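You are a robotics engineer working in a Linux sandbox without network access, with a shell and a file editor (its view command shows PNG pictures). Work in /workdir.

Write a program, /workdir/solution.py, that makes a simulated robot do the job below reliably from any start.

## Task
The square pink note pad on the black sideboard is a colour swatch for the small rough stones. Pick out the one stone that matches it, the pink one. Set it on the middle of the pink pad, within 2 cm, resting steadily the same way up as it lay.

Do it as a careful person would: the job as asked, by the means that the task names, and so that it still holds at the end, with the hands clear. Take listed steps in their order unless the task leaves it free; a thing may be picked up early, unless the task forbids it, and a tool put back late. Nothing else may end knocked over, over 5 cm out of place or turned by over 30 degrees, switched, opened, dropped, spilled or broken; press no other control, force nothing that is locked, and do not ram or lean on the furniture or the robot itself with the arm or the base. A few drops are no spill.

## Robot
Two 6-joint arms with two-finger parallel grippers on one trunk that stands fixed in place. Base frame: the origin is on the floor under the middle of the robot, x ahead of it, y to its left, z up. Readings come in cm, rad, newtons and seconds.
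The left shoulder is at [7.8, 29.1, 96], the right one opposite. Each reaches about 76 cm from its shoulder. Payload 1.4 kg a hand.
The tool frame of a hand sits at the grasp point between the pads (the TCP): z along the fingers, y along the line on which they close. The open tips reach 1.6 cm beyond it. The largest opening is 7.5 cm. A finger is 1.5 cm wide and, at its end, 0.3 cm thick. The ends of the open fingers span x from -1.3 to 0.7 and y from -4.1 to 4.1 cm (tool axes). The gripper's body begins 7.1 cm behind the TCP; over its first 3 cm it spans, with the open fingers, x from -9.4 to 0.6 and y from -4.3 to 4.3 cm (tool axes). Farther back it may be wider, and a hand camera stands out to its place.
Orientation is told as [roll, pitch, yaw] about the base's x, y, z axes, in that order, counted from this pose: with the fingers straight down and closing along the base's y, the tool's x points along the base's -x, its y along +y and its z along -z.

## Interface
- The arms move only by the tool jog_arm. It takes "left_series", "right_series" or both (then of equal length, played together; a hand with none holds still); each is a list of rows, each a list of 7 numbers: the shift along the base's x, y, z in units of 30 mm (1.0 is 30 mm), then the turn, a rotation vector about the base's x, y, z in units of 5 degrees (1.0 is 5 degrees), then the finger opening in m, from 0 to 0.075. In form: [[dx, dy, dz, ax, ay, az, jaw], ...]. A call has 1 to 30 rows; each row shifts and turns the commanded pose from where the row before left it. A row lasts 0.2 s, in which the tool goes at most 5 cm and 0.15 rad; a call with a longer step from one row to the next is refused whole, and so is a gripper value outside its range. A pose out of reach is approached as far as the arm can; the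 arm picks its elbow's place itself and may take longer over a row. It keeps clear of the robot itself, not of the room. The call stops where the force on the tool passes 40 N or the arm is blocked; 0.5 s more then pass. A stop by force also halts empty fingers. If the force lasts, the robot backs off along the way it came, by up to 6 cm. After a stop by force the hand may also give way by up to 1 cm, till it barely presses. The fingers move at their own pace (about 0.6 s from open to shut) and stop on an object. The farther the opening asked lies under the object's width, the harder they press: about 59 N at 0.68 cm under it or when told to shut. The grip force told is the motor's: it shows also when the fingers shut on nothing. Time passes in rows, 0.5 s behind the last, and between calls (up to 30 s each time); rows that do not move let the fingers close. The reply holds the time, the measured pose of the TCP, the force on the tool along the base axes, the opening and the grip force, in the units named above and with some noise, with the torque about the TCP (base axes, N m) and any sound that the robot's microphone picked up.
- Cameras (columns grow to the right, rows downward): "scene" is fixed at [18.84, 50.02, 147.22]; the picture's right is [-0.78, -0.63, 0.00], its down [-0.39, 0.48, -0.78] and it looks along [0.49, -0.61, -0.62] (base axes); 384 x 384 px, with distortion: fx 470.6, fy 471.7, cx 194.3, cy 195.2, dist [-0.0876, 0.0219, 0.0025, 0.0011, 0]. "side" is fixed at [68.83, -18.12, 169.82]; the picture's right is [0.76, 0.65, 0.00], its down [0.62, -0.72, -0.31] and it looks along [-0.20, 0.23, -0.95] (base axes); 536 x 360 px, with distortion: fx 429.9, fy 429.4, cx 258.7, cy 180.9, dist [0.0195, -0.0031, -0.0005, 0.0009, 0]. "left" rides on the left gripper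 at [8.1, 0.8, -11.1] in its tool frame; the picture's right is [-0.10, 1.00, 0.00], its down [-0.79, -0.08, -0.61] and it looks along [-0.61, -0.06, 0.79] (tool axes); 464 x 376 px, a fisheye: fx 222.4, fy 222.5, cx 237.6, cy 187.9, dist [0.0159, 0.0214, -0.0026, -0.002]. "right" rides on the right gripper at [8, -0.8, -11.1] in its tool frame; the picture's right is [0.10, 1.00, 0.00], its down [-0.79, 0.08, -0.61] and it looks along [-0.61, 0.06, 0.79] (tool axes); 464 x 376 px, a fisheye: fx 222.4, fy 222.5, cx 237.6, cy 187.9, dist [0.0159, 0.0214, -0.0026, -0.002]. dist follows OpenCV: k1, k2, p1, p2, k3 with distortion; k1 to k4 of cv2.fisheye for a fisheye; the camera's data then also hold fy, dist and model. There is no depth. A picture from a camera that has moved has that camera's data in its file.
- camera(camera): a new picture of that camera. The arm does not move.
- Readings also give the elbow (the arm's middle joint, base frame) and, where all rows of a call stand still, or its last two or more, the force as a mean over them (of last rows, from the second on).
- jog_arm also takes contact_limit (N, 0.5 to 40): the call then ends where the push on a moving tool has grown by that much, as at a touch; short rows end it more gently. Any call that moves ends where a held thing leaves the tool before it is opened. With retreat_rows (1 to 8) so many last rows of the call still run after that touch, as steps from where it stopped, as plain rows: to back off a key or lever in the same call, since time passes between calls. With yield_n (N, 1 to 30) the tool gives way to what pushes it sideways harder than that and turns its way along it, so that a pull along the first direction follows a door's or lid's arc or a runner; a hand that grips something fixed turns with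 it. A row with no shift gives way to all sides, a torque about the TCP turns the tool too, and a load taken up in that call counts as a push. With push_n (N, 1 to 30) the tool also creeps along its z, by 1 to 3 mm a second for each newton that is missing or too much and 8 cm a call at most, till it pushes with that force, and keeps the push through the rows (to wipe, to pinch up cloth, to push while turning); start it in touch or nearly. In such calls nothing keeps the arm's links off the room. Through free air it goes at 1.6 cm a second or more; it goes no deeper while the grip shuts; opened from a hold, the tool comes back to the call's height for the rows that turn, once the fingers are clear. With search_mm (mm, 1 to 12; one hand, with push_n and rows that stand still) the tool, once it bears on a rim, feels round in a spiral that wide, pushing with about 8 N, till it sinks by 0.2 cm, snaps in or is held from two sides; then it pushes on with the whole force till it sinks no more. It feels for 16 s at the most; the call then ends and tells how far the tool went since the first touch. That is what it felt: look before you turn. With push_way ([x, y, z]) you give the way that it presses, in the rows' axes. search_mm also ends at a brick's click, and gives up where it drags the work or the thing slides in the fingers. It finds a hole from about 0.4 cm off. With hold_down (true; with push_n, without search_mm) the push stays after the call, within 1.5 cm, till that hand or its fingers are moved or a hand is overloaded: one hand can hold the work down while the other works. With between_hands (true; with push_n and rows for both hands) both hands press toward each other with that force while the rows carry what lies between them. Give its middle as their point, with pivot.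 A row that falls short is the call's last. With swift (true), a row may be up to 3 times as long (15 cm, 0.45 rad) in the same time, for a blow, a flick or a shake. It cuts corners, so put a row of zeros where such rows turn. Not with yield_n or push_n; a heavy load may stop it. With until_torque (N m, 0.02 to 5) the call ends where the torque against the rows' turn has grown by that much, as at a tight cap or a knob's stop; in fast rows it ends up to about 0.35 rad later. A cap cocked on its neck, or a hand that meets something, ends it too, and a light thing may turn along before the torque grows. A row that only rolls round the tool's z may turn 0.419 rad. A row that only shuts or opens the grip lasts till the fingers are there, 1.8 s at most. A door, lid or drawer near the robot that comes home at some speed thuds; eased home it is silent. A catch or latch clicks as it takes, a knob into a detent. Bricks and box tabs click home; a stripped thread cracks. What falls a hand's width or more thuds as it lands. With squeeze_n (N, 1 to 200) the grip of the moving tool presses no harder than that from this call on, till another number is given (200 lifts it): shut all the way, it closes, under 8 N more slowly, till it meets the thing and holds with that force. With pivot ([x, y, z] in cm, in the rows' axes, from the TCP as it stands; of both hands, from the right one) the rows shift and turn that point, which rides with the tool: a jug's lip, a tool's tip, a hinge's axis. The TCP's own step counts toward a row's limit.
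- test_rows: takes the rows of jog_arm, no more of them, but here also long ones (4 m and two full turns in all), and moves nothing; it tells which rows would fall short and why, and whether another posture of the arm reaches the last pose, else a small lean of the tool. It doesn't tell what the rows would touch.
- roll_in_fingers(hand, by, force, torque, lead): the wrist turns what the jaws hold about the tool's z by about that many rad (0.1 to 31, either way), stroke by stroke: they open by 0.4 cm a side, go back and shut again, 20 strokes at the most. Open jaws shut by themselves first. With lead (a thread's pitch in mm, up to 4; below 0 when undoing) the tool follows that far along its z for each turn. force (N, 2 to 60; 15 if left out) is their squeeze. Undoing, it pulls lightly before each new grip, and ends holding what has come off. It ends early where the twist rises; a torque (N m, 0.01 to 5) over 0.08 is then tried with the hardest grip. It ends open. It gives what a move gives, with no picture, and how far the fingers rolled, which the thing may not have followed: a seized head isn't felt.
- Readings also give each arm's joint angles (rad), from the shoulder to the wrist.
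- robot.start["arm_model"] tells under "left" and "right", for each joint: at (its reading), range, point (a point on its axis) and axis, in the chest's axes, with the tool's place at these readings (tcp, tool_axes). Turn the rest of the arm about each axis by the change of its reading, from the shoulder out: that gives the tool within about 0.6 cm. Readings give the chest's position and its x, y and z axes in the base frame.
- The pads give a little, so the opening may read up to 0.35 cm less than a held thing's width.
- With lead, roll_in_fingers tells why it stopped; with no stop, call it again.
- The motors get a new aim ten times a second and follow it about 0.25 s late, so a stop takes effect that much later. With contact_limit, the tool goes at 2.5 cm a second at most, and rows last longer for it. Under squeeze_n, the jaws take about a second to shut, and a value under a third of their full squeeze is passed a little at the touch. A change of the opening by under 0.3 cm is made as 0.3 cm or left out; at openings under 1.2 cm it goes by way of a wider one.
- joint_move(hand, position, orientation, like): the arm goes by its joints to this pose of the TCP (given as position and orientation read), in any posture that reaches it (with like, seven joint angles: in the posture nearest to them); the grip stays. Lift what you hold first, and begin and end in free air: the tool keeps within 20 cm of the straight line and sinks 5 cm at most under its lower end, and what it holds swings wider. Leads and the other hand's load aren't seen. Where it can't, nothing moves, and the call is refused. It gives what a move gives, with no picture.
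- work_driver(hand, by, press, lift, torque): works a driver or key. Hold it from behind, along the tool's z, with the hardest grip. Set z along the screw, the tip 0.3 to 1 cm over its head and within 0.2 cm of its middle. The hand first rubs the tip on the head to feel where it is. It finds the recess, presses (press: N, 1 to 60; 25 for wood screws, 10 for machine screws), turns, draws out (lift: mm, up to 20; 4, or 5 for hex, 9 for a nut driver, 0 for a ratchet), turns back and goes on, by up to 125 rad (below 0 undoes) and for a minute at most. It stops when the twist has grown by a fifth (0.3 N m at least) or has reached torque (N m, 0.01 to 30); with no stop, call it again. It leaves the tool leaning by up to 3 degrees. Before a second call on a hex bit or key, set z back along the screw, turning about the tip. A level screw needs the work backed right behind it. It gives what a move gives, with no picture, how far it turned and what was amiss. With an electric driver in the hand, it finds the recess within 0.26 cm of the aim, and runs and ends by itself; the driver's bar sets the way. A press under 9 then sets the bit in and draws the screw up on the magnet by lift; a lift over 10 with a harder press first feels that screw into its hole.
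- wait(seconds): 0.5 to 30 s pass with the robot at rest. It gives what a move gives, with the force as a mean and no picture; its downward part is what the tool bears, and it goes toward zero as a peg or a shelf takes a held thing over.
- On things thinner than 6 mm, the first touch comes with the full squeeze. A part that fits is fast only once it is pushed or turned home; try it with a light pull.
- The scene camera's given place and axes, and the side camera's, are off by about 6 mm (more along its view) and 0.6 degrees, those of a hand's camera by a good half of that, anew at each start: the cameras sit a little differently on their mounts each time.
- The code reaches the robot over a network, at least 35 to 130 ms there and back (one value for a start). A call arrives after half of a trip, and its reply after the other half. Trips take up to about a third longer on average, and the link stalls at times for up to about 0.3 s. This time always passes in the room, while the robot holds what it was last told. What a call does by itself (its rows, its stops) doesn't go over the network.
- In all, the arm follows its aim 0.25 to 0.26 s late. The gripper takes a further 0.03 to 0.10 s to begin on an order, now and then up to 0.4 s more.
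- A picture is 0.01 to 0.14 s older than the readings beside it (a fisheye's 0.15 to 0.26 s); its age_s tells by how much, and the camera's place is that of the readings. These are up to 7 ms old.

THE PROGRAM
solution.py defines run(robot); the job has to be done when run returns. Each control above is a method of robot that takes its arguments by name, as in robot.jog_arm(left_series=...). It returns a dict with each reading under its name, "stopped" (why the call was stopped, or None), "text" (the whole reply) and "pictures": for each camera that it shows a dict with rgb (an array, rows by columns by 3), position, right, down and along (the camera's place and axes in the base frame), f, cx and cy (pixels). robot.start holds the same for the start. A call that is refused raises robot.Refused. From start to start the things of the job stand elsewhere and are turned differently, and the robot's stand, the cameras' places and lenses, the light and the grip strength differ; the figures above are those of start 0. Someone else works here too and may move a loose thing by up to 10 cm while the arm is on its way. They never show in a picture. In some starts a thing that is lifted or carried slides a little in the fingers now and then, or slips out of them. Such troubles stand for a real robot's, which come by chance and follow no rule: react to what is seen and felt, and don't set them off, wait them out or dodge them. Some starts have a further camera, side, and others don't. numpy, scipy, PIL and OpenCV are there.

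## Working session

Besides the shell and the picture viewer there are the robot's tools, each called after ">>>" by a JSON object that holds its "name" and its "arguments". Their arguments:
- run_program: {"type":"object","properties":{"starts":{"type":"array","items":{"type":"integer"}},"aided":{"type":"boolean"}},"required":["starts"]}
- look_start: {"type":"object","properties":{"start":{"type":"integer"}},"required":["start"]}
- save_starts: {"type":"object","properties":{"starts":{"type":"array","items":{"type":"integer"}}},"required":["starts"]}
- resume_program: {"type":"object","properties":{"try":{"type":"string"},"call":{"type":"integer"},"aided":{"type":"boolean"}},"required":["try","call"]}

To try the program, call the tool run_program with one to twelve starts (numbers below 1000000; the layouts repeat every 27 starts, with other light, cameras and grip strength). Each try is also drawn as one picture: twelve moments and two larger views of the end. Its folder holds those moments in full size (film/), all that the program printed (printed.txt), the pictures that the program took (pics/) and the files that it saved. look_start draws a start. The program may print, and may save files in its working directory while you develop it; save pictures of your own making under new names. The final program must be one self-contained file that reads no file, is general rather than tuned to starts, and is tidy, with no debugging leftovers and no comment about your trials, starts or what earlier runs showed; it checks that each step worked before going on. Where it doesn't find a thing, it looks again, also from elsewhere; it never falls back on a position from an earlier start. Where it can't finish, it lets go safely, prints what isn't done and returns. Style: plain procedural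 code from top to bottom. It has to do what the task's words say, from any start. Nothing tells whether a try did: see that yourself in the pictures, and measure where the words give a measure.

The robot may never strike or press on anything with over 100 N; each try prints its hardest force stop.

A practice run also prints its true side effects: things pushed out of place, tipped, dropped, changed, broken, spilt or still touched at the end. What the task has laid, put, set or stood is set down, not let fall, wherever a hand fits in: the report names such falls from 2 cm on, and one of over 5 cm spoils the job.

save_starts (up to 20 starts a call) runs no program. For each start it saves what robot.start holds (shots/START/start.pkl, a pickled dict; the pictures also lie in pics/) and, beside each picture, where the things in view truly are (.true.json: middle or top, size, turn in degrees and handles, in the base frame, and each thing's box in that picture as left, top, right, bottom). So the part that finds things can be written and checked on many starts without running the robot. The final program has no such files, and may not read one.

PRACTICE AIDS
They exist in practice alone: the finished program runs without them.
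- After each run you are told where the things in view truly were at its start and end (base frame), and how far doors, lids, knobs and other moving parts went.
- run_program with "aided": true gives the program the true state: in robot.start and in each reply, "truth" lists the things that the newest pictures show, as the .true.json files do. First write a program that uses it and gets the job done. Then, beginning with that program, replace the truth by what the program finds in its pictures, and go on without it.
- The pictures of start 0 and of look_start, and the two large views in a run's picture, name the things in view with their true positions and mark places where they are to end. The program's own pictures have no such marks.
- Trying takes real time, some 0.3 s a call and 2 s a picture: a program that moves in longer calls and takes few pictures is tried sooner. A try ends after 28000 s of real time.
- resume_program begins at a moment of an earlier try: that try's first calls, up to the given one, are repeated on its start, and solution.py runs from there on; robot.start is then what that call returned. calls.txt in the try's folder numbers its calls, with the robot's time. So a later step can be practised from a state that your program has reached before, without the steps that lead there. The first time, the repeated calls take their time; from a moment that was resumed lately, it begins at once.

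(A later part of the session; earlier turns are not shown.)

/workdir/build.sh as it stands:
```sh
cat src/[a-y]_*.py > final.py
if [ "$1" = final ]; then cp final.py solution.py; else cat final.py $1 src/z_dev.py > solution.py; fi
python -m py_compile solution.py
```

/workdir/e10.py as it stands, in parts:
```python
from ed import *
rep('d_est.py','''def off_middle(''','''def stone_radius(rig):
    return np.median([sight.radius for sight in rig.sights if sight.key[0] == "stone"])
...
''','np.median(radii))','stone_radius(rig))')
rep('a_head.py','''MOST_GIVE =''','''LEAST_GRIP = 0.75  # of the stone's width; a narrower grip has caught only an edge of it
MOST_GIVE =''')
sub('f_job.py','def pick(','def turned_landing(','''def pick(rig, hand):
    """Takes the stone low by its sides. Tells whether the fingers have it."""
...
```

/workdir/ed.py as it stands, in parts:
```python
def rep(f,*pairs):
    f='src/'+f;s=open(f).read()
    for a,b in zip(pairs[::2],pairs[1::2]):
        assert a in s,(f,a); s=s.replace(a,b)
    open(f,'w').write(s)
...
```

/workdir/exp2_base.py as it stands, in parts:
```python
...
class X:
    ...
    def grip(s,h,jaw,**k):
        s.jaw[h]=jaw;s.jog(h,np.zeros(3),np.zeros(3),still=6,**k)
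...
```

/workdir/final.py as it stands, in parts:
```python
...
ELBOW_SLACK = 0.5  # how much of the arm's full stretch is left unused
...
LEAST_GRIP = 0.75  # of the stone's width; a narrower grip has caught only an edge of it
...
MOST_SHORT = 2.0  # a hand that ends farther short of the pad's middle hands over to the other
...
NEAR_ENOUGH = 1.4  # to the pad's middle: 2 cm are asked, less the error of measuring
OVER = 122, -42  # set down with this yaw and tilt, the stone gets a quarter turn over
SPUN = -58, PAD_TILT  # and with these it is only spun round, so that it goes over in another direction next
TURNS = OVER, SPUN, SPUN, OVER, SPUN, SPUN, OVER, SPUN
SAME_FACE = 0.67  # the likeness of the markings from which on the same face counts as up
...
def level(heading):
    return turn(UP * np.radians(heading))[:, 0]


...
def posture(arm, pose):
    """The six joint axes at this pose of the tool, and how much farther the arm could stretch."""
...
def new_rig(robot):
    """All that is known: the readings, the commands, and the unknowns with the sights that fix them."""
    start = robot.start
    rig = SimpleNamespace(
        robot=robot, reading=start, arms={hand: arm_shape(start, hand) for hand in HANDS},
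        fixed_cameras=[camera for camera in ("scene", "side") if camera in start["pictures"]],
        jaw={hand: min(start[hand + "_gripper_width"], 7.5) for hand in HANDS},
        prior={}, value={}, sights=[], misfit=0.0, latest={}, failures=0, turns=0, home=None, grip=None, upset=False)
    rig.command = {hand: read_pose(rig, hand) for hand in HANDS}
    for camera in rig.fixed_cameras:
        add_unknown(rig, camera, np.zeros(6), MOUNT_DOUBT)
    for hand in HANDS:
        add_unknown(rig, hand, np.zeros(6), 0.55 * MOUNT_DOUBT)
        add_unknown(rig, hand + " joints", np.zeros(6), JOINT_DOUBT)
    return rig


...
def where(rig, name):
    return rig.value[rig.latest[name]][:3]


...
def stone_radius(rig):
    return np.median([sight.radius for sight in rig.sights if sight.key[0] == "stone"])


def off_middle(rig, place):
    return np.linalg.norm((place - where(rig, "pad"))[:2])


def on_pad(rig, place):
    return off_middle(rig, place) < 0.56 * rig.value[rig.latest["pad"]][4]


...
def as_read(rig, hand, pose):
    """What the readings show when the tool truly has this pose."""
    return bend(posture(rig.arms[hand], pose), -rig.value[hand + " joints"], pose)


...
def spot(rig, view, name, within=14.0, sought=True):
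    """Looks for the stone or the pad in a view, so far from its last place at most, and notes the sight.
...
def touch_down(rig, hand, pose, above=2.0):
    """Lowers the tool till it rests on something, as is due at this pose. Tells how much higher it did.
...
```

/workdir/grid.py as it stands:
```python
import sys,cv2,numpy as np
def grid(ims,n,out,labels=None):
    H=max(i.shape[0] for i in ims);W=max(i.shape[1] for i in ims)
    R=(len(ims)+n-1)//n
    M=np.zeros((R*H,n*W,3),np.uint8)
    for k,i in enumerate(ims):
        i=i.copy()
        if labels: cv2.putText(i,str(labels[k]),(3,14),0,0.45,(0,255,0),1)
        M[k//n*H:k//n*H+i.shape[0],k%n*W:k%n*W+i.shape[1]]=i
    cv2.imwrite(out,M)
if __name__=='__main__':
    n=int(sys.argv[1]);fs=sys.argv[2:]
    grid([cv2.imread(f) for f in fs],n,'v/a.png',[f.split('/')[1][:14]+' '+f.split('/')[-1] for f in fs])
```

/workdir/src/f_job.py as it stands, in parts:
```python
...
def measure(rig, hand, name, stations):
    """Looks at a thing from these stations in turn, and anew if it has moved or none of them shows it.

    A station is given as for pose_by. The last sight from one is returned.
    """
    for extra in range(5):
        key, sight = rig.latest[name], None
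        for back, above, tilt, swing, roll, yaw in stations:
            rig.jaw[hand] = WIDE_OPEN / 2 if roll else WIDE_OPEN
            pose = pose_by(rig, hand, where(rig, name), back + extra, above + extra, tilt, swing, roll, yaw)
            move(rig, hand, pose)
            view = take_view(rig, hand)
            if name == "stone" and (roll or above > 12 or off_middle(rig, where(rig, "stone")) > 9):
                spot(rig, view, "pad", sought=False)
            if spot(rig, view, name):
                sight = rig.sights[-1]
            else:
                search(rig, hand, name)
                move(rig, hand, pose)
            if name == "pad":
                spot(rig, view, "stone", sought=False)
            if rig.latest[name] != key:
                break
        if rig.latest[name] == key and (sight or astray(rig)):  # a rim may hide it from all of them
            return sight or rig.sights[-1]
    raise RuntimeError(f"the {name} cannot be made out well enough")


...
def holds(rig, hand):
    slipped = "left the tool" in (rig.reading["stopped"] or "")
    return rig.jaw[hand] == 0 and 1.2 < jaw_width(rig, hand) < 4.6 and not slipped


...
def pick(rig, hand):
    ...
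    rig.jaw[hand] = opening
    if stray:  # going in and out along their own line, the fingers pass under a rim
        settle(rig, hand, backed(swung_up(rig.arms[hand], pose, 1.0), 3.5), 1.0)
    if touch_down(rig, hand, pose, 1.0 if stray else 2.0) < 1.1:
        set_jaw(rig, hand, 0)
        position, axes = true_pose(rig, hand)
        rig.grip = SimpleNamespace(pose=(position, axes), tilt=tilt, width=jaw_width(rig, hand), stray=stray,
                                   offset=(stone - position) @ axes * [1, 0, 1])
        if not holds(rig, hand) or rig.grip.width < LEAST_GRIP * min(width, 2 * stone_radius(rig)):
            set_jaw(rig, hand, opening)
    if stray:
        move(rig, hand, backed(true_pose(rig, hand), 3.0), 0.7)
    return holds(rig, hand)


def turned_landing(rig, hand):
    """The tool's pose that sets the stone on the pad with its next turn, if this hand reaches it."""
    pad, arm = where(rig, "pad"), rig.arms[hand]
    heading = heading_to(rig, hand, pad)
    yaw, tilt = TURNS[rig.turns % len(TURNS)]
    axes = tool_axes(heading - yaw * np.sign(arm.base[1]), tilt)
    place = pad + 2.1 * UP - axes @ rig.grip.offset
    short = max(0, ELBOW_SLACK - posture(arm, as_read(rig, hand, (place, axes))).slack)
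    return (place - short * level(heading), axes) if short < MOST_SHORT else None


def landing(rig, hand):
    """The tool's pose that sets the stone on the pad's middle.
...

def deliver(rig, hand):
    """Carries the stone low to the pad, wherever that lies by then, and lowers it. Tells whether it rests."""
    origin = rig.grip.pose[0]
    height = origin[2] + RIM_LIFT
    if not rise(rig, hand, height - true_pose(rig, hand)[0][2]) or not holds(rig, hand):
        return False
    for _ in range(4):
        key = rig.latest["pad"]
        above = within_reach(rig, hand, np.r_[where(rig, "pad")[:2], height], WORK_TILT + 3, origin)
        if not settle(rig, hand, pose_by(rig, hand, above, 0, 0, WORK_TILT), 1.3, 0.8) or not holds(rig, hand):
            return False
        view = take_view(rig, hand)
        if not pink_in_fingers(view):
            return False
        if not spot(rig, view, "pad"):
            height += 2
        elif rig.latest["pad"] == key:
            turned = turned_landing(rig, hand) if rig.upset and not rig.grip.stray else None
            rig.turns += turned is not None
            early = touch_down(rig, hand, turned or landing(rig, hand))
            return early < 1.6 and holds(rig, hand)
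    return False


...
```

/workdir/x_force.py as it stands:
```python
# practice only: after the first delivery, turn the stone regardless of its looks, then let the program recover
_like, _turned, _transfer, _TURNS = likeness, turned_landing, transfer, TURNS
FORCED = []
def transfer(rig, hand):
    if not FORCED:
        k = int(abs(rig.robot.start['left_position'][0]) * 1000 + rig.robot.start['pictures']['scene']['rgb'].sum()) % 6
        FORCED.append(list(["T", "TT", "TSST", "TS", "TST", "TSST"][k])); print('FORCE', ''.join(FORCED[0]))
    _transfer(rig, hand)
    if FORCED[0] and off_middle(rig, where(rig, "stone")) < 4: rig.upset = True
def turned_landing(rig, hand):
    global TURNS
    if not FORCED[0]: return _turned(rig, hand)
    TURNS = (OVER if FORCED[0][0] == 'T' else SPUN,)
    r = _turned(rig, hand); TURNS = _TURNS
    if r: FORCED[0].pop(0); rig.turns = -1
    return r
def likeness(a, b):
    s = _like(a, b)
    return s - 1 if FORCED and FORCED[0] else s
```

```bash
cd /workdir && python - <<'EOF'
from ed import *
rep('a_head.py','''TURNS = OVER''','''HOLD_BACK = 1.5  # turned like that, the wide hand may meet the dish; it then stays so far short of the pad's middle
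TURNS = OVER''')
s=open('src/a_head.py').read()
a=[l for l in s.split('\n') if l.startswith('HOLD_BACK')][0]+'\n';b=[l for l in s.split('\n') if l.startswith('TURNS')][0]+'\n'
open('src/a_head.py','w').write(s.replace(a+b,b+a))
rep('d_est.py','''prior={}, value={}, sights=[], misfit=0.0, latest={}, failures=0, turns=0, home=None''','''prior={}, value={}, sights=[], misfit=0.0, latest={},
        failures=0, turns=0, stalls=0, home=None''')
rep('f_job.py','''    short = max(0, ELBOW_SLACK - posture(arm, as_read(rig, hand, (place, axes))).slack)
    return (place - short * level(heading), axes) if short < MOST_SHORT else None
''','''    short = max(HOLD_BACK if rig.stalls else 0, ELBOW_SLACK - posture(arm, as_read(rig, hand, (place, axes))).slack)
    return (place - short * level(heading), axes) if short < MOST_SHORT else None
''','''def deliver(rig, hand):''','''def set_down(rig, hand):
    """Lowers the stone at the pad, with a turn if another face than at first is up. Tells whether it rests."""
    turned = turned_landing(rig, hand) if rig.upset and not rig.grip.stray and rig.stalls < 3 else None
    if rig.upset and not turned and off_middle(rig, where(rig, "stone")) < NEAR_ENOUGH:
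        raise RuntimeError("the hand has no room to turn the stone back over")
    rests = touch_down(rig, hand, turned or landing(rig, hand)) < 1.6
    if turned and holds(rig, hand):
        rig.turns += rests
        rig.stalls += not rests
    return rests and holds(rig, hand)


def deliver(rig, hand):''','''            turned = turned_landing(rig, hand) if rig.upset and not rig.grip.stray else None
            rig.turns += turned is not None
            early = touch_down(rig, hand, turned or landing(rig, hand))
            return early < 1.6 and holds(rig, hand)
''','''            return set_down(rig, hand)
''')
s=open('x_force.py').read()
s=s.replace("if r: FORCED[0].pop(0); rig.turns = -1","if r: FORCED[0].pop(0); rig.turns = 7")
open('x_force.py','w').write(s)
EOF
sh build.sh x_force.py; awk 'length>120' final.py
```

```text
(no output)
```

>>> {"name": "run_program", "arguments": {"starts": [113,86,59,123,85,126], "aided": true}}

```text
start 113: the program ran to its end; ended at 396 s after 192 calls; force stops 0; side effects: none; picture: runs/044_start113/film.png
truly, at the start (base frame, cm): rhodonite stone middle [66.4, 6.1, 83.5], turned -144.0 degrees; sticky notes middle [61.9, -14.6, 82.5], turned 2.0 degrees; malachite stone middle [59.5, -40.0, 82.9], turned -90.0 degrees; quartz stone middle [64.7, 1.1, 83.5], turned -72.0 degrees
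truly, at the end (base frame, cm): rhodonite stone middle [63.0, -13.9, 84.0], turned -120.0 degrees; sticky notes middle [63.3, -14.2, 82.5], turned 3.0 degrees; malachite stone middle [59.5, -40.0, 82.9], turned -90.0 degrees; coral piece middle [63.4, 21.3, 86.8], turned -90.0 degrees; table flag middle [66.5, -45.7, 105.5], turned 40.0 degrees
truly, parts that move: black sideboard top drawer slides from 0 (shut) to 280 (open) mm: 0 at the start, 0 to 0 on the way, 0 at the end; salt lamp switch turns from 0 (shut) to 50 (open) degrees: 50 at the start, 50 to 50 on the way, 50 at the end
l off 21.2
; FORCE TT
l down 0.1; l down -0.1; l off 0.3
; r off 0.2
; T0 like -0.18; r down 0.0; OVER; r down 0.1; r off 2.9
; T0 like -0.12; r down 0.2; OVER; r down -0.1; r off 0.5
; T118 like 0.50; r down 0.1; OVER; r down -0.1; r off 0.5
; T0 like 0.90;

start 86: the program ran to its end; ended at 1052 s after 420 calls; force stops 0; side effects: none; picture: runs/044_start86/film.png
truly, at the start (base frame, cm): rhodonite stone middle [66.4, 6.1, 83.5], turned -144.0 degrees; sticky notes middle [61.9, -14.6, 82.5], turned 2.0 degrees; malachite stone middle [59.5, -40.0, 82.9], turned -90.0 degrees; quartz stone middle [64.7, 1.1, 83.5], turned -72.0 degrees
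truly, at the end (base frame, cm): rhodonite stone middle [63.5, -14.5, 84.0], turned -177.0 degrees; sticky notes middle [63.0, -14.6, 82.5], turned 3.0 degrees; malachite stone middle [59.5, -40.0, 82.9], turned -90.0 degrees; coral piece middle [63.4, 21.3, 86.8], turned -90.0 degrees; table flag middle [66.5, -45.7, 105.5], turned 40.0 degrees
truly, parts that move: black sideboard top drawer slides from 0 (shut) to 280 (open) mm: 0 at the start, 0 to 0 on the way, 0 at the end; salt lamp switch turns from 0 (shut) to 50 (open) degrees: 50 at the start, 50 to 50 on the way, 50 at the end
l off 20.9
; FORCE TSST
l down 0.0; l down -0.2; l off 1.2
; r off 0.8
; T0 like -0.11; r down -0.4; UNDELIVERED LOST; r off 0.4
; T0 like -0.09; r down -0.2; OVER; r down -0.2; r off 1.2
; T69 like -0.41; r down -0.5; NO GRIP; r off 1.2
; T87 like -0.47; r down -0.5; spin; r down -1.0; r off 0.2
; T87 like -0.43; r down -0.6; spin; r down -0.8; r off 0.7
; T87 like -0.45; r down -0.4; OVER; r down -0.3; r off 0.5
; T172 like 0.53; r down -0.2; UNDELIVERED LOST; r off 0.7
; T172 like 0.55; r down -0.6; OVER; r down 0.0; r off 1.8
; T0 like 0.88; r down -0.3; r down -0.1; r off 0.4
;

start 59: the program ran to its end; ended at 269 s after 137 calls; force stops 0; side effects: none; picture: runs/044_start59/film.png
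truly, at the start (base frame, cm): rhodonite stone middle [66.4, 6.1, 83.5], turned -144.0 degrees; sticky notes middle [61.9, -14.6, 82.5], turned 2.0 degrees; malachite stone middle [59.5, -40.0, 82.9], turned -90.0 degrees; quartz stone middle [64.7, 1.1, 83.5], turned -72.0 degrees
truly, at the end (base frame, cm): rhodonite stone middle [62.0, -14.7, 84.0], turned -85.0 degrees; sticky notes middle [62.8, -14.3, 82.5], turned 3.0 degrees; malachite stone middle [59.5, -40.0, 82.9], turned -90.0 degrees; coral piece middle [63.4, 21.3, 86.8], turned -90.0 degrees; table flag middle [66.5, -45.7, 105.5], turned 40.0 degrees
truly, parts that move: salt lamp switch turns from 0 (shut) to 50 (open) degrees: 50 at the start, 50 to 50 on the way, 50 at the end; black sideboard top drawer slides from 0 (shut) to 280 (open) mm: 0 at the start, 0 to 0 on the way, 0 at the end
l off 21.1
; FORCE T
l down -0.0; l down -0.2; l off 0.4
; r off 0.2
; T0 like -0.09; r down -0.1; OVER; r down -0.1; r off 3.1
; T0 like 0.86; r down 0.2; r down -0.2; r off 1.0
;

start 123: the program ran to its end; ended at 463 s after 218 calls; force stops 0; side effects: none; picture: runs/044_start123/film.png
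truly, at the start (base frame, cm): rhodonite stone middle [66.4, 16.1, 83.5], turned -144.0 degrees; sticky notes middle [60.9, -6.0, 82.5], turned 88.0 degrees; malachite stone middle [59.5, -30.0, 82.9], turned -90.0 degrees; coral piece middle [63.4, 31.3, 86.8], turned -90.0 degrees
truly, at the end (base frame, cm): rhodonite stone middle [61.2, -6.0, 84.0], turned 79.0 degrees; sticky notes middle [61.1, -6.2, 82.5], turned 88.0 degrees; malachite stone middle [59.5, -30.0, 82.9], turned -90.0 degrees; coral piece middle [63.4, 31.3, 86.8], turned -90.0 degrees; table flag middle [66.5, -35.7, 105.5], turned 40.0 degrees; pyrite cluster middle [62.8, -42.5, 83.9], turned -90.0 degrees; small pot middle [60.5, -53.0, 85.1], turned -90.0 degrees
truly, parts that move: black sideboard top drawer slides from 0 (shut) to 280 (open) mm: 0 at the start, 0 to 0 on the way, 0 at the end; salt lamp switch turns from 0 (shut) to 50 (open) degrees: 50 at the start, 50 to 50 on the way, 50 at the end
l off 22.4
; FORCE T
l down 0.3; l down 0.0; l off 0.5
; r off 0.3
; T0 like -0.22; r down 0.2; OVER; r down 0.6; r off 0.9
; T87 like 0.53; r down -0.0; NO GRIP; r off 0.8
; T87 like 0.50; r down -0.2; OVER; r down 0.3; r off 1.5
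; T59 like 0.47; r down -0.1; spin; r down -0.9; r off 0.4
; T0 like 0.84;

start 85: the program ran to its end; ended at 5042 s after 1049 calls; force stops 0; side effects: rhodonite tipped; picture: runs/044_start85/film.png
truly, at the start (base frame, cm): rhodonite stone middle [66.4, 16.1, 83.5], turned -144.0 degrees; sticky notes middle [60.9, -6.7, 82.5], turned 158.0 degrees; coral piece middle [63.4, 31.3, 86.8], turned -90.0 degrees; quartz stone middle [64.7, 11.1, 83.5], turned -72.0 degrees; malachite stone middle [59.5, -30.0, 82.9], turned -90.0 degrees; stone dish middle [69.0, 12.5, 83.9], turned -90.0 degrees
truly, at the end (base frame, cm): rhodonite stone middle [62.2, -6.4, 84.3], turned 26.0 degrees; sticky notes middle [61.2, -5.5, 82.5], turned 160.0 degrees; malachite stone middle [59.5, -30.0, 82.9], turned -90.0 degrees; coral piece middle [63.4, 31.3, 86.8], turned -90.0 degrees; table flag middle [66.5, -35.7, 105.5], turned 40.0 degrees; pyrite cluster middle [62.9, -42.5, 83.9], turned -90.0 degrees
truly, parts that move: black sideboard top drawer slides from 0 (shut) to 280 (open) mm: 0 at the start, 0 to 0 on the way, 0 at the end; salt lamp switch turns from 0 (shut) to 50 (open) degrees: 50 at the start, 50 to 50 on the way, 50 at the end
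l off 23.7
; FORCE TSST
l down 0.4; l down 0.3; l off 0.3
; r off 0.2
; T0 like -0.16; r down -0.0; OVER; r down 0.7; r off 1.4
; T69 like -0.38; r down -0.2; NO GRIP; r off 1.8
; T87 like -0.44; r down -0.4; spin; r down -0.9; r off 1.1
; T87 like -0.46; r down -0.2; UNDELIVERED LOST; r off 1.4
; T87 like -0.49; r down -0.3; spin; r down -0.9; r off 0.8
; T87 like -0.46; r down -0.3; OVER; r down -0.3; r off 0.4
; T172 like 0.51; r down -0.1; OVER; r down 0.2; r off 1.0
; T80 like 0.49; r down -0.4; spin; r down -0.9; r off 0.8
; T80 like 0.49; r down -0.4; NO GRIP; r off 1.1
; T69 like 0.49; r down -0.3; NO GRIP; r off 1.1
; T87 like 0.53; r down -0.2; NO GRIP; r off 1.2
; T87 like 0.53; r down -0.3; NO GRIP; r off 1.2
; T87 like 0.52; r down -0.3; NO GRIP; r off 1.2
; T87 like 0.51; r down -0.3; NO GRIP; r off 1.3
; T87 like 0.52; r down -0.4; NO GRIP; r off 1.4
; T87 like 0.52; r down -0.4; NO GRIP; r off 1.4
; T87 like 0.51; r down -0.4; NO GRIP; r off 1.4
; T87 like 0.51; r down -0.4; NO GRIP; r off 1.5
; T87 like 0.52; r down -0.5; NO GRIP; r off 1.4
; T87 like 0.51; r down -0.5; NO GRIP; r off 1.5
; T87 like 0.51; r down -0.5; NO GRIP; r off 1.6
; T87 like 0.54; r down -0.5; NO GRIP; r off 1.6
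; T87 like 0.53; r down -0.6; NO GRIP; r off 1.5
; T87 like 0.53; r down -0.5; NO GRIP; r off 1.5
; T87 like 0.52; r down -0.6; NO GRIP; r off 1.5
; T87 like 0.57; r down -0.6; NO GRIP; r off 1.5
; T87 like 0.55; r down -0.6; NO GRIP; r off 1.4
; T87 like 0.52; r down -0.6; NO GRIP; r off 1.4
; T87 like 0.51; r down -0.6; NO GRIP; r off 1.4
; Not done: the pink stone is not set on the pad as asked; the stone lies 1.4 cm from the pad's middle, and maybe not the way up that it lay

start 126: the program ran to its end; ended at 642 s after 286 calls; force stops 0; side effects: none; picture: runs/044_start126/film.png
truly, at the start (base frame, cm): rhodonite stone middle [66.4, 16.1, 83.5], turned -144.0 degrees; sticky notes middle [62.7, -6.3, 82.5], turned -87.0 degrees; malachite stone middle [59.5, -30.0, 82.9], turned -90.0 degrees; coral piece middle [63.4, 31.3, 86.8], turned -90.0 degrees
truly, at the end (base frame, cm): rhodonite stone middle [62.7, -4.7, 84.0], turned -109.0 degrees; sticky notes middle [64.7, -6.3, 82.5], turned -88.0 degrees; malachite stone middle [59.5, -30.0, 82.9], turned -90.0 degrees; coral piece middle [63.4, 31.3, 86.8], turned -90.0 degrees; table flag middle [66.5, -35.7, 105.5], turned 40.0 degrees; pyrite cluster middle [62.8, -42.5, 83.9], turned -90.0 degrees; small pot middle [60.5, -53.0, 85.1], turned -90.0 degrees
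truly, parts that move: black sideboard top drawer slides from 0 (shut) to 280 (open) mm: 0 at the start, 0 to 0 on the way, 0 at the end; salt lamp switch turns from 0 (shut) to 50 (open) degrees: 50 at the start, 50 to 50 on the way, 50 at the end
l off 22.9
; FORCE TSST
l down 0.3; l down 0.2; l off 0.4
; r off 0.4
; T0 like -0.14; r down 0.4; OVER; r down 0.4; r off 2.6
; T172 like -0.48; r down 0.1; spin; r down -0.9; r off 1.4
; T172 like -0.49; r down 0.2; spin; r down -1.2; r off 1.6
; T172 like -0.41; r down 0.2; UNDELIVERED LOST; r off 0.7
; T118 like -0.40; r down -0.1; OVER; r down 0.2; r off 2.5
; T0 like 0.90; MOVED stone [-3.38  0.81  0.  ] t 576.8; MOVED stone [-3.73  0.08  0.  ] t 589.0; MOVED stone [-3.29  0.29  0.  ] t 603.1; MOVED stone [-3.17  0.08  0.  ] t 616.2; MOVED stone [-3.22  0.01  0.  ] t 629.6; Not done: the pink stone is not set on the pad as asked; the stone cannot be made out well enough
```

```bash
cd /workdir && export OMP_NUM_THREADS=1 OPENBLAS_NUM_THREADS=1 && cat pv2.py; python an.py 044_start126 nc 255 286 | cut -c1-150
```

```text
# pv2.py cols zoom run:calls ; draws the program's stone candidates (first red, others blue), and the pad outlines (green)
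from an import *
from grid import grid
ims=[];lab=[];zoom=float(sys.argv[2])
for a in sys.argv[3:]:
    d,cs=a.split(':');S,L=load(d)
    for n,e,T,rd in tr(S,L):
        if e['call']!='camera' or str(n) not in cs.split(','): continue
        cam=e['args']['camera'];p=e['reply']['pictures'][cam];im=(255*(p['rgb']/255.)**.8).astype(np.uint8)
        rig=new_rig(SimpleNamespace(start=S));rig.reading=rd;rig.value=dict(e['value']);rig.latest=e['latest'];v=take_view(rig,cam,p)
        c=true_camera(v,rig.value);pad=rig.value[rig.latest['pad']]
        for px in pink_patches(p,*PAD_LIMITS)[:1]: im[px[:,1],px[:,0]]=(0,255,0)
        for i,px in enumerate(stone_patches(p,c,pad,1.45)):
            s=stone_shape(pixel_rays(p,px),c,where(rig,'stone')[2]);px=np.int32(np.round(px)).clip(0,[463,375]);im[px[:,1],px[:,0]]=(255,0,0) if i==0 else (0,120,255)
            print(n,i,None if s is None else (s.guess,round(s.radius,2)),'pad',pad[:3])
        im=im[10:230,30:430]
        ims.append(cv2.resize(im[...,::-1],None,fx=zoom,fy=zoom,interpolation=cv2.INTER_CUBIC));lab.append(f'{d} {n}')
grid(ims,int(sys.argv[1]),'v/a.png',lab)
260 camera right do_job/f/survey/measure/take_view
260    right ('pad', 60) dm 2.1 err [-0.5 -0.4 -0.5] [7.5] dq [-1.1  1.4 -1.1  3.3 -2.1 -1.7]
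260    right ('stone', 61) dm 0.0 err [-0.5 -0.5 -0.7] [] dq [-1.1  1.4 -1.1  3.3 -2.1 -1.7]
262 camera right do_job/f/survey/measure/take_view
262    right ('pad', 60) dm 0.5 err [-0.6 -0.4 -0.5] [7.5] dq [-1.1  1.4 -1.1  3.3 -2.1 -1.7]
262    right ('stone', 61) dm 0.3 err [-0.6 -0.5 -0.7] [] dq [-1.1  1.4 -1.1  3.3 -2.1 -1.7]
264 camera right do_job/top_face/measure/take_view
264    right ('pad', 60) dm 1.2 err [-0.6 -0.4 -0.5] [7.5] dq [-1.1  1.3 -1.1  3.2 -2.1 -1.7]
264    right ('stone', 61) dm 0.5 err [-0.5 -0.4 -0.8] [] dq [-1.1  1.3 -1.1  3.3 -2.1 -1.7]
266 camera right do_job/transfer/transfer/f/pick/measure/take_view
266    right ('stone', 61) dm 0.0 err [-0.5 -0.4 -0.8] [] dq [-1.1  1.3 -1.1  3.3 -2.1 -1.8]
268 camera right do_job/transfer/transfer/f/pick/measure/take_view
268    right ('stone', 67) dm 0.0 err [-3.9  0.4 -0.8] [] dq [-1.1  1.3 -1.1  3.3 -2.1 -1.8]
270 camera right do_job/transfer/transfer/f/pick/measure/take_view
270    right ('stone', 67) dm 0.0 err [-0.4 -0.2 -0.8] [] dq [-1.1  1.3 -1.1  3.3 -2.1 -1.8]
272 camera right do_job/transfer/transfer/f/pick/measure/take_view
272    right ('stone', 70) dm 0.0 err [-4.2 -0.1 -0.8] [] dq [-1.1  1.3 -1.1  3.3 -2.1 -1.8]
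274 camera right do_job/transfer/transfer/f/pick/measure/take_view
274    right ('stone', 70) dm 0.0 err [-0.5 -0.2 -0.7] [] dq [-1.1  1.3 -1.1  3.3 -2.1 -1.8]
276 camera right do_job/transfer/transfer/f/pick/measure/take_view
276    right ('stone', 73) dm 0.0 err [-3.8  0.1 -0.7] [] dq [-1.1  1.3 -1.1  3.3 -2.1 -1.8]
278 camera right do_job/transfer/transfer/f/pick/measure/take_view
278    right ('stone', 73) dm 0.0 err [-0.6 -0.2 -0.7] [] dq [-1.1  1.3 -1.1  3.3 -2.1 -1.8]
280 camera right do_job/transfer/transfer/f/pick/measure/take_view
280    right ('stone', 76) dm 0.0 err [-3.7 -0.1 -0.7] [] dq [-1.1  1.3 -1.1  3.3 -2.1 -1.8]
282 camera right do_job/transfer/transfer/f/pick/measure/take_view
282    right ('stone', 76) dm 0.0 err [-0.6 -0.2 -0.7] [] dq [-1.1  1.3 -1.1  3.3 -2.1 -1.8]
284 camera right do_job/transfer/transfer/f/pick/measure/take_view
284    right ('stone', 79) dm 0.0 err [-3.8 -0.2 -0.7] [] dq [-1.1  1.3 -1.1  3.3 -2.1 -1.8]
```

```bash
cd /workdir && export OMP_NUM_THREADS=1 OPENBLAS_NUM_THREADS=1 && sed -i 's/im=im\[10:230,30:430\]/im=im[0:200,20:380]/' pv2.py && python pv2.py 2 2.2 044_start126:264,266,268,276
```

```text
264 0 (array([62.2, -4.5, 83.3]), np.float64(1.71)) pad [64.1 -6.7 82.5]
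266 0 (array([62.2, -5.2, 83.2]), np.float64(1.44)) pad [64.1 -6.7 82.5]
268 0 (array([58.8, -4.3, 83.2]), np.float64(1.22)) pad [64.1 -6.7 82.5]
268 1 None pad [64.1 -6.7 82.5]
268 2 None pad [64.1 -6.7 82.5]
276 0 None pad [64.1 -6.7 82.5]
276 1 (array([58.8, -4.7, 83.3]), np.float64(1.27)) pad [64.1 -6.7 82.5]
276 2 (array([60.1, -6.7, 83.3]), np.float64(0.89)) pad [64.1 -6.7 82.5]
```

View /workdir/v/a.png

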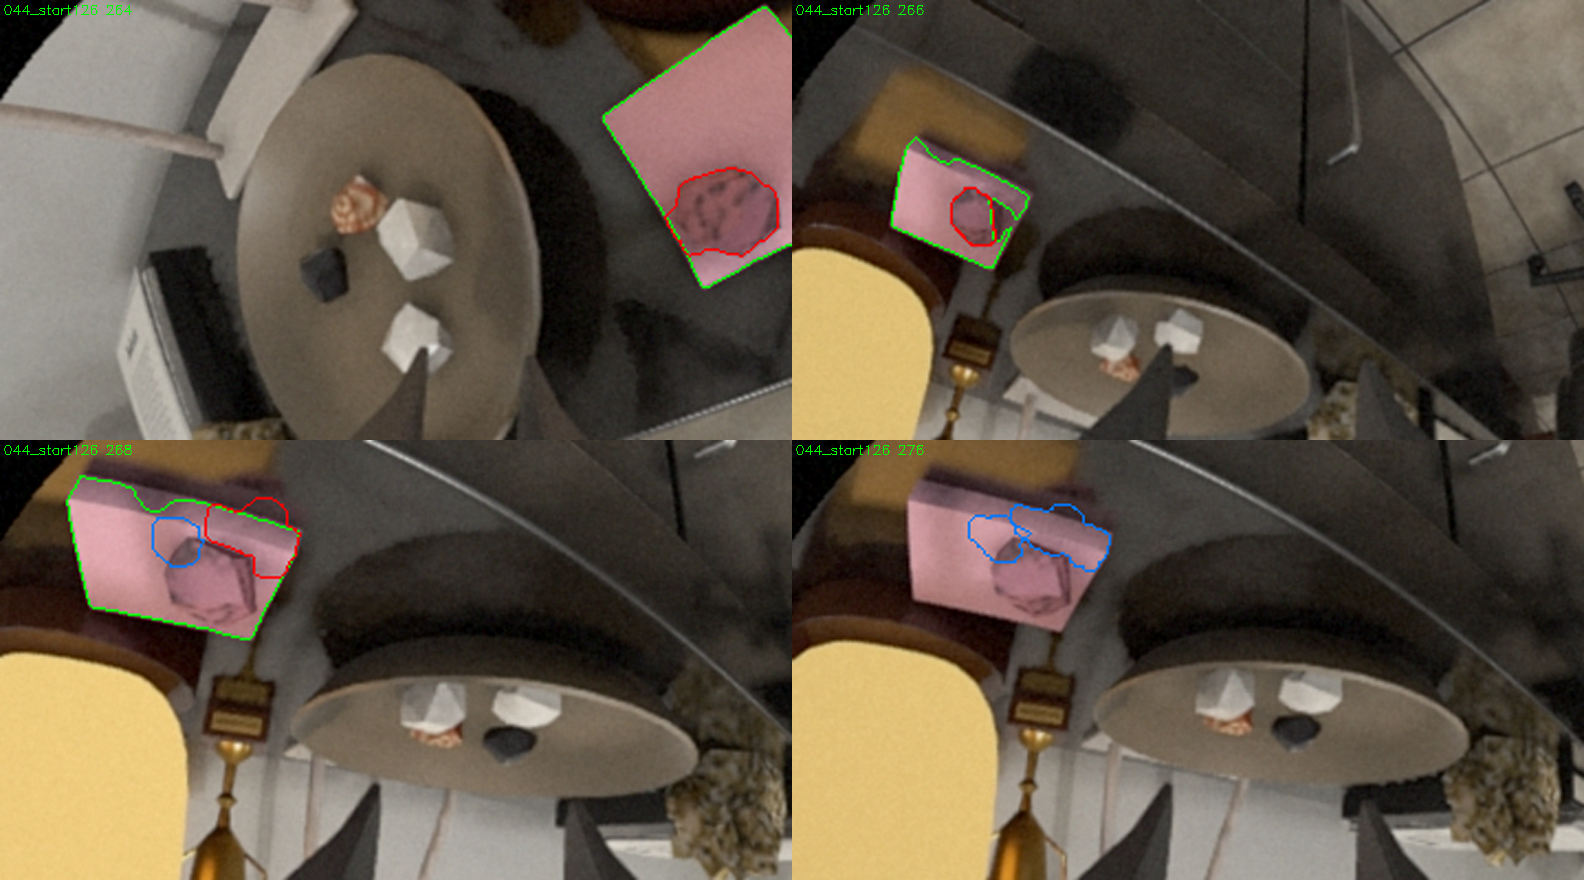

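```bash
cd /workdir && python - <<'EOF'
from ed import *
rep('f_job.py','''            if spot(rig, view, name):
                sight = rig.sights[-1]
            else:
''','''            sought = not (sight and on_pad(rig, where(rig, name)))  # from low down, pink on pink can deceive
            if spot(rig, view, name, sought=sought):
                sight = rig.sights[-1]
            elif sought:
''','''        if not holds(rig, hand) or rig.grip.width < LEAST_GRIP * min(width, 2 * stone_radius(rig)):
''','''        least = LEAST_GRIP - 0.1 * rig.failures  # a stone that stands on its edge gives no wider grip
        if not holds(rig, hand) or rig.grip.width < least * min(width, 2 * stone_radius(rig)):
''')
EOF
sh build.sh x_force.py; awk 'length>120' final.py
```

```text
(no output)
```

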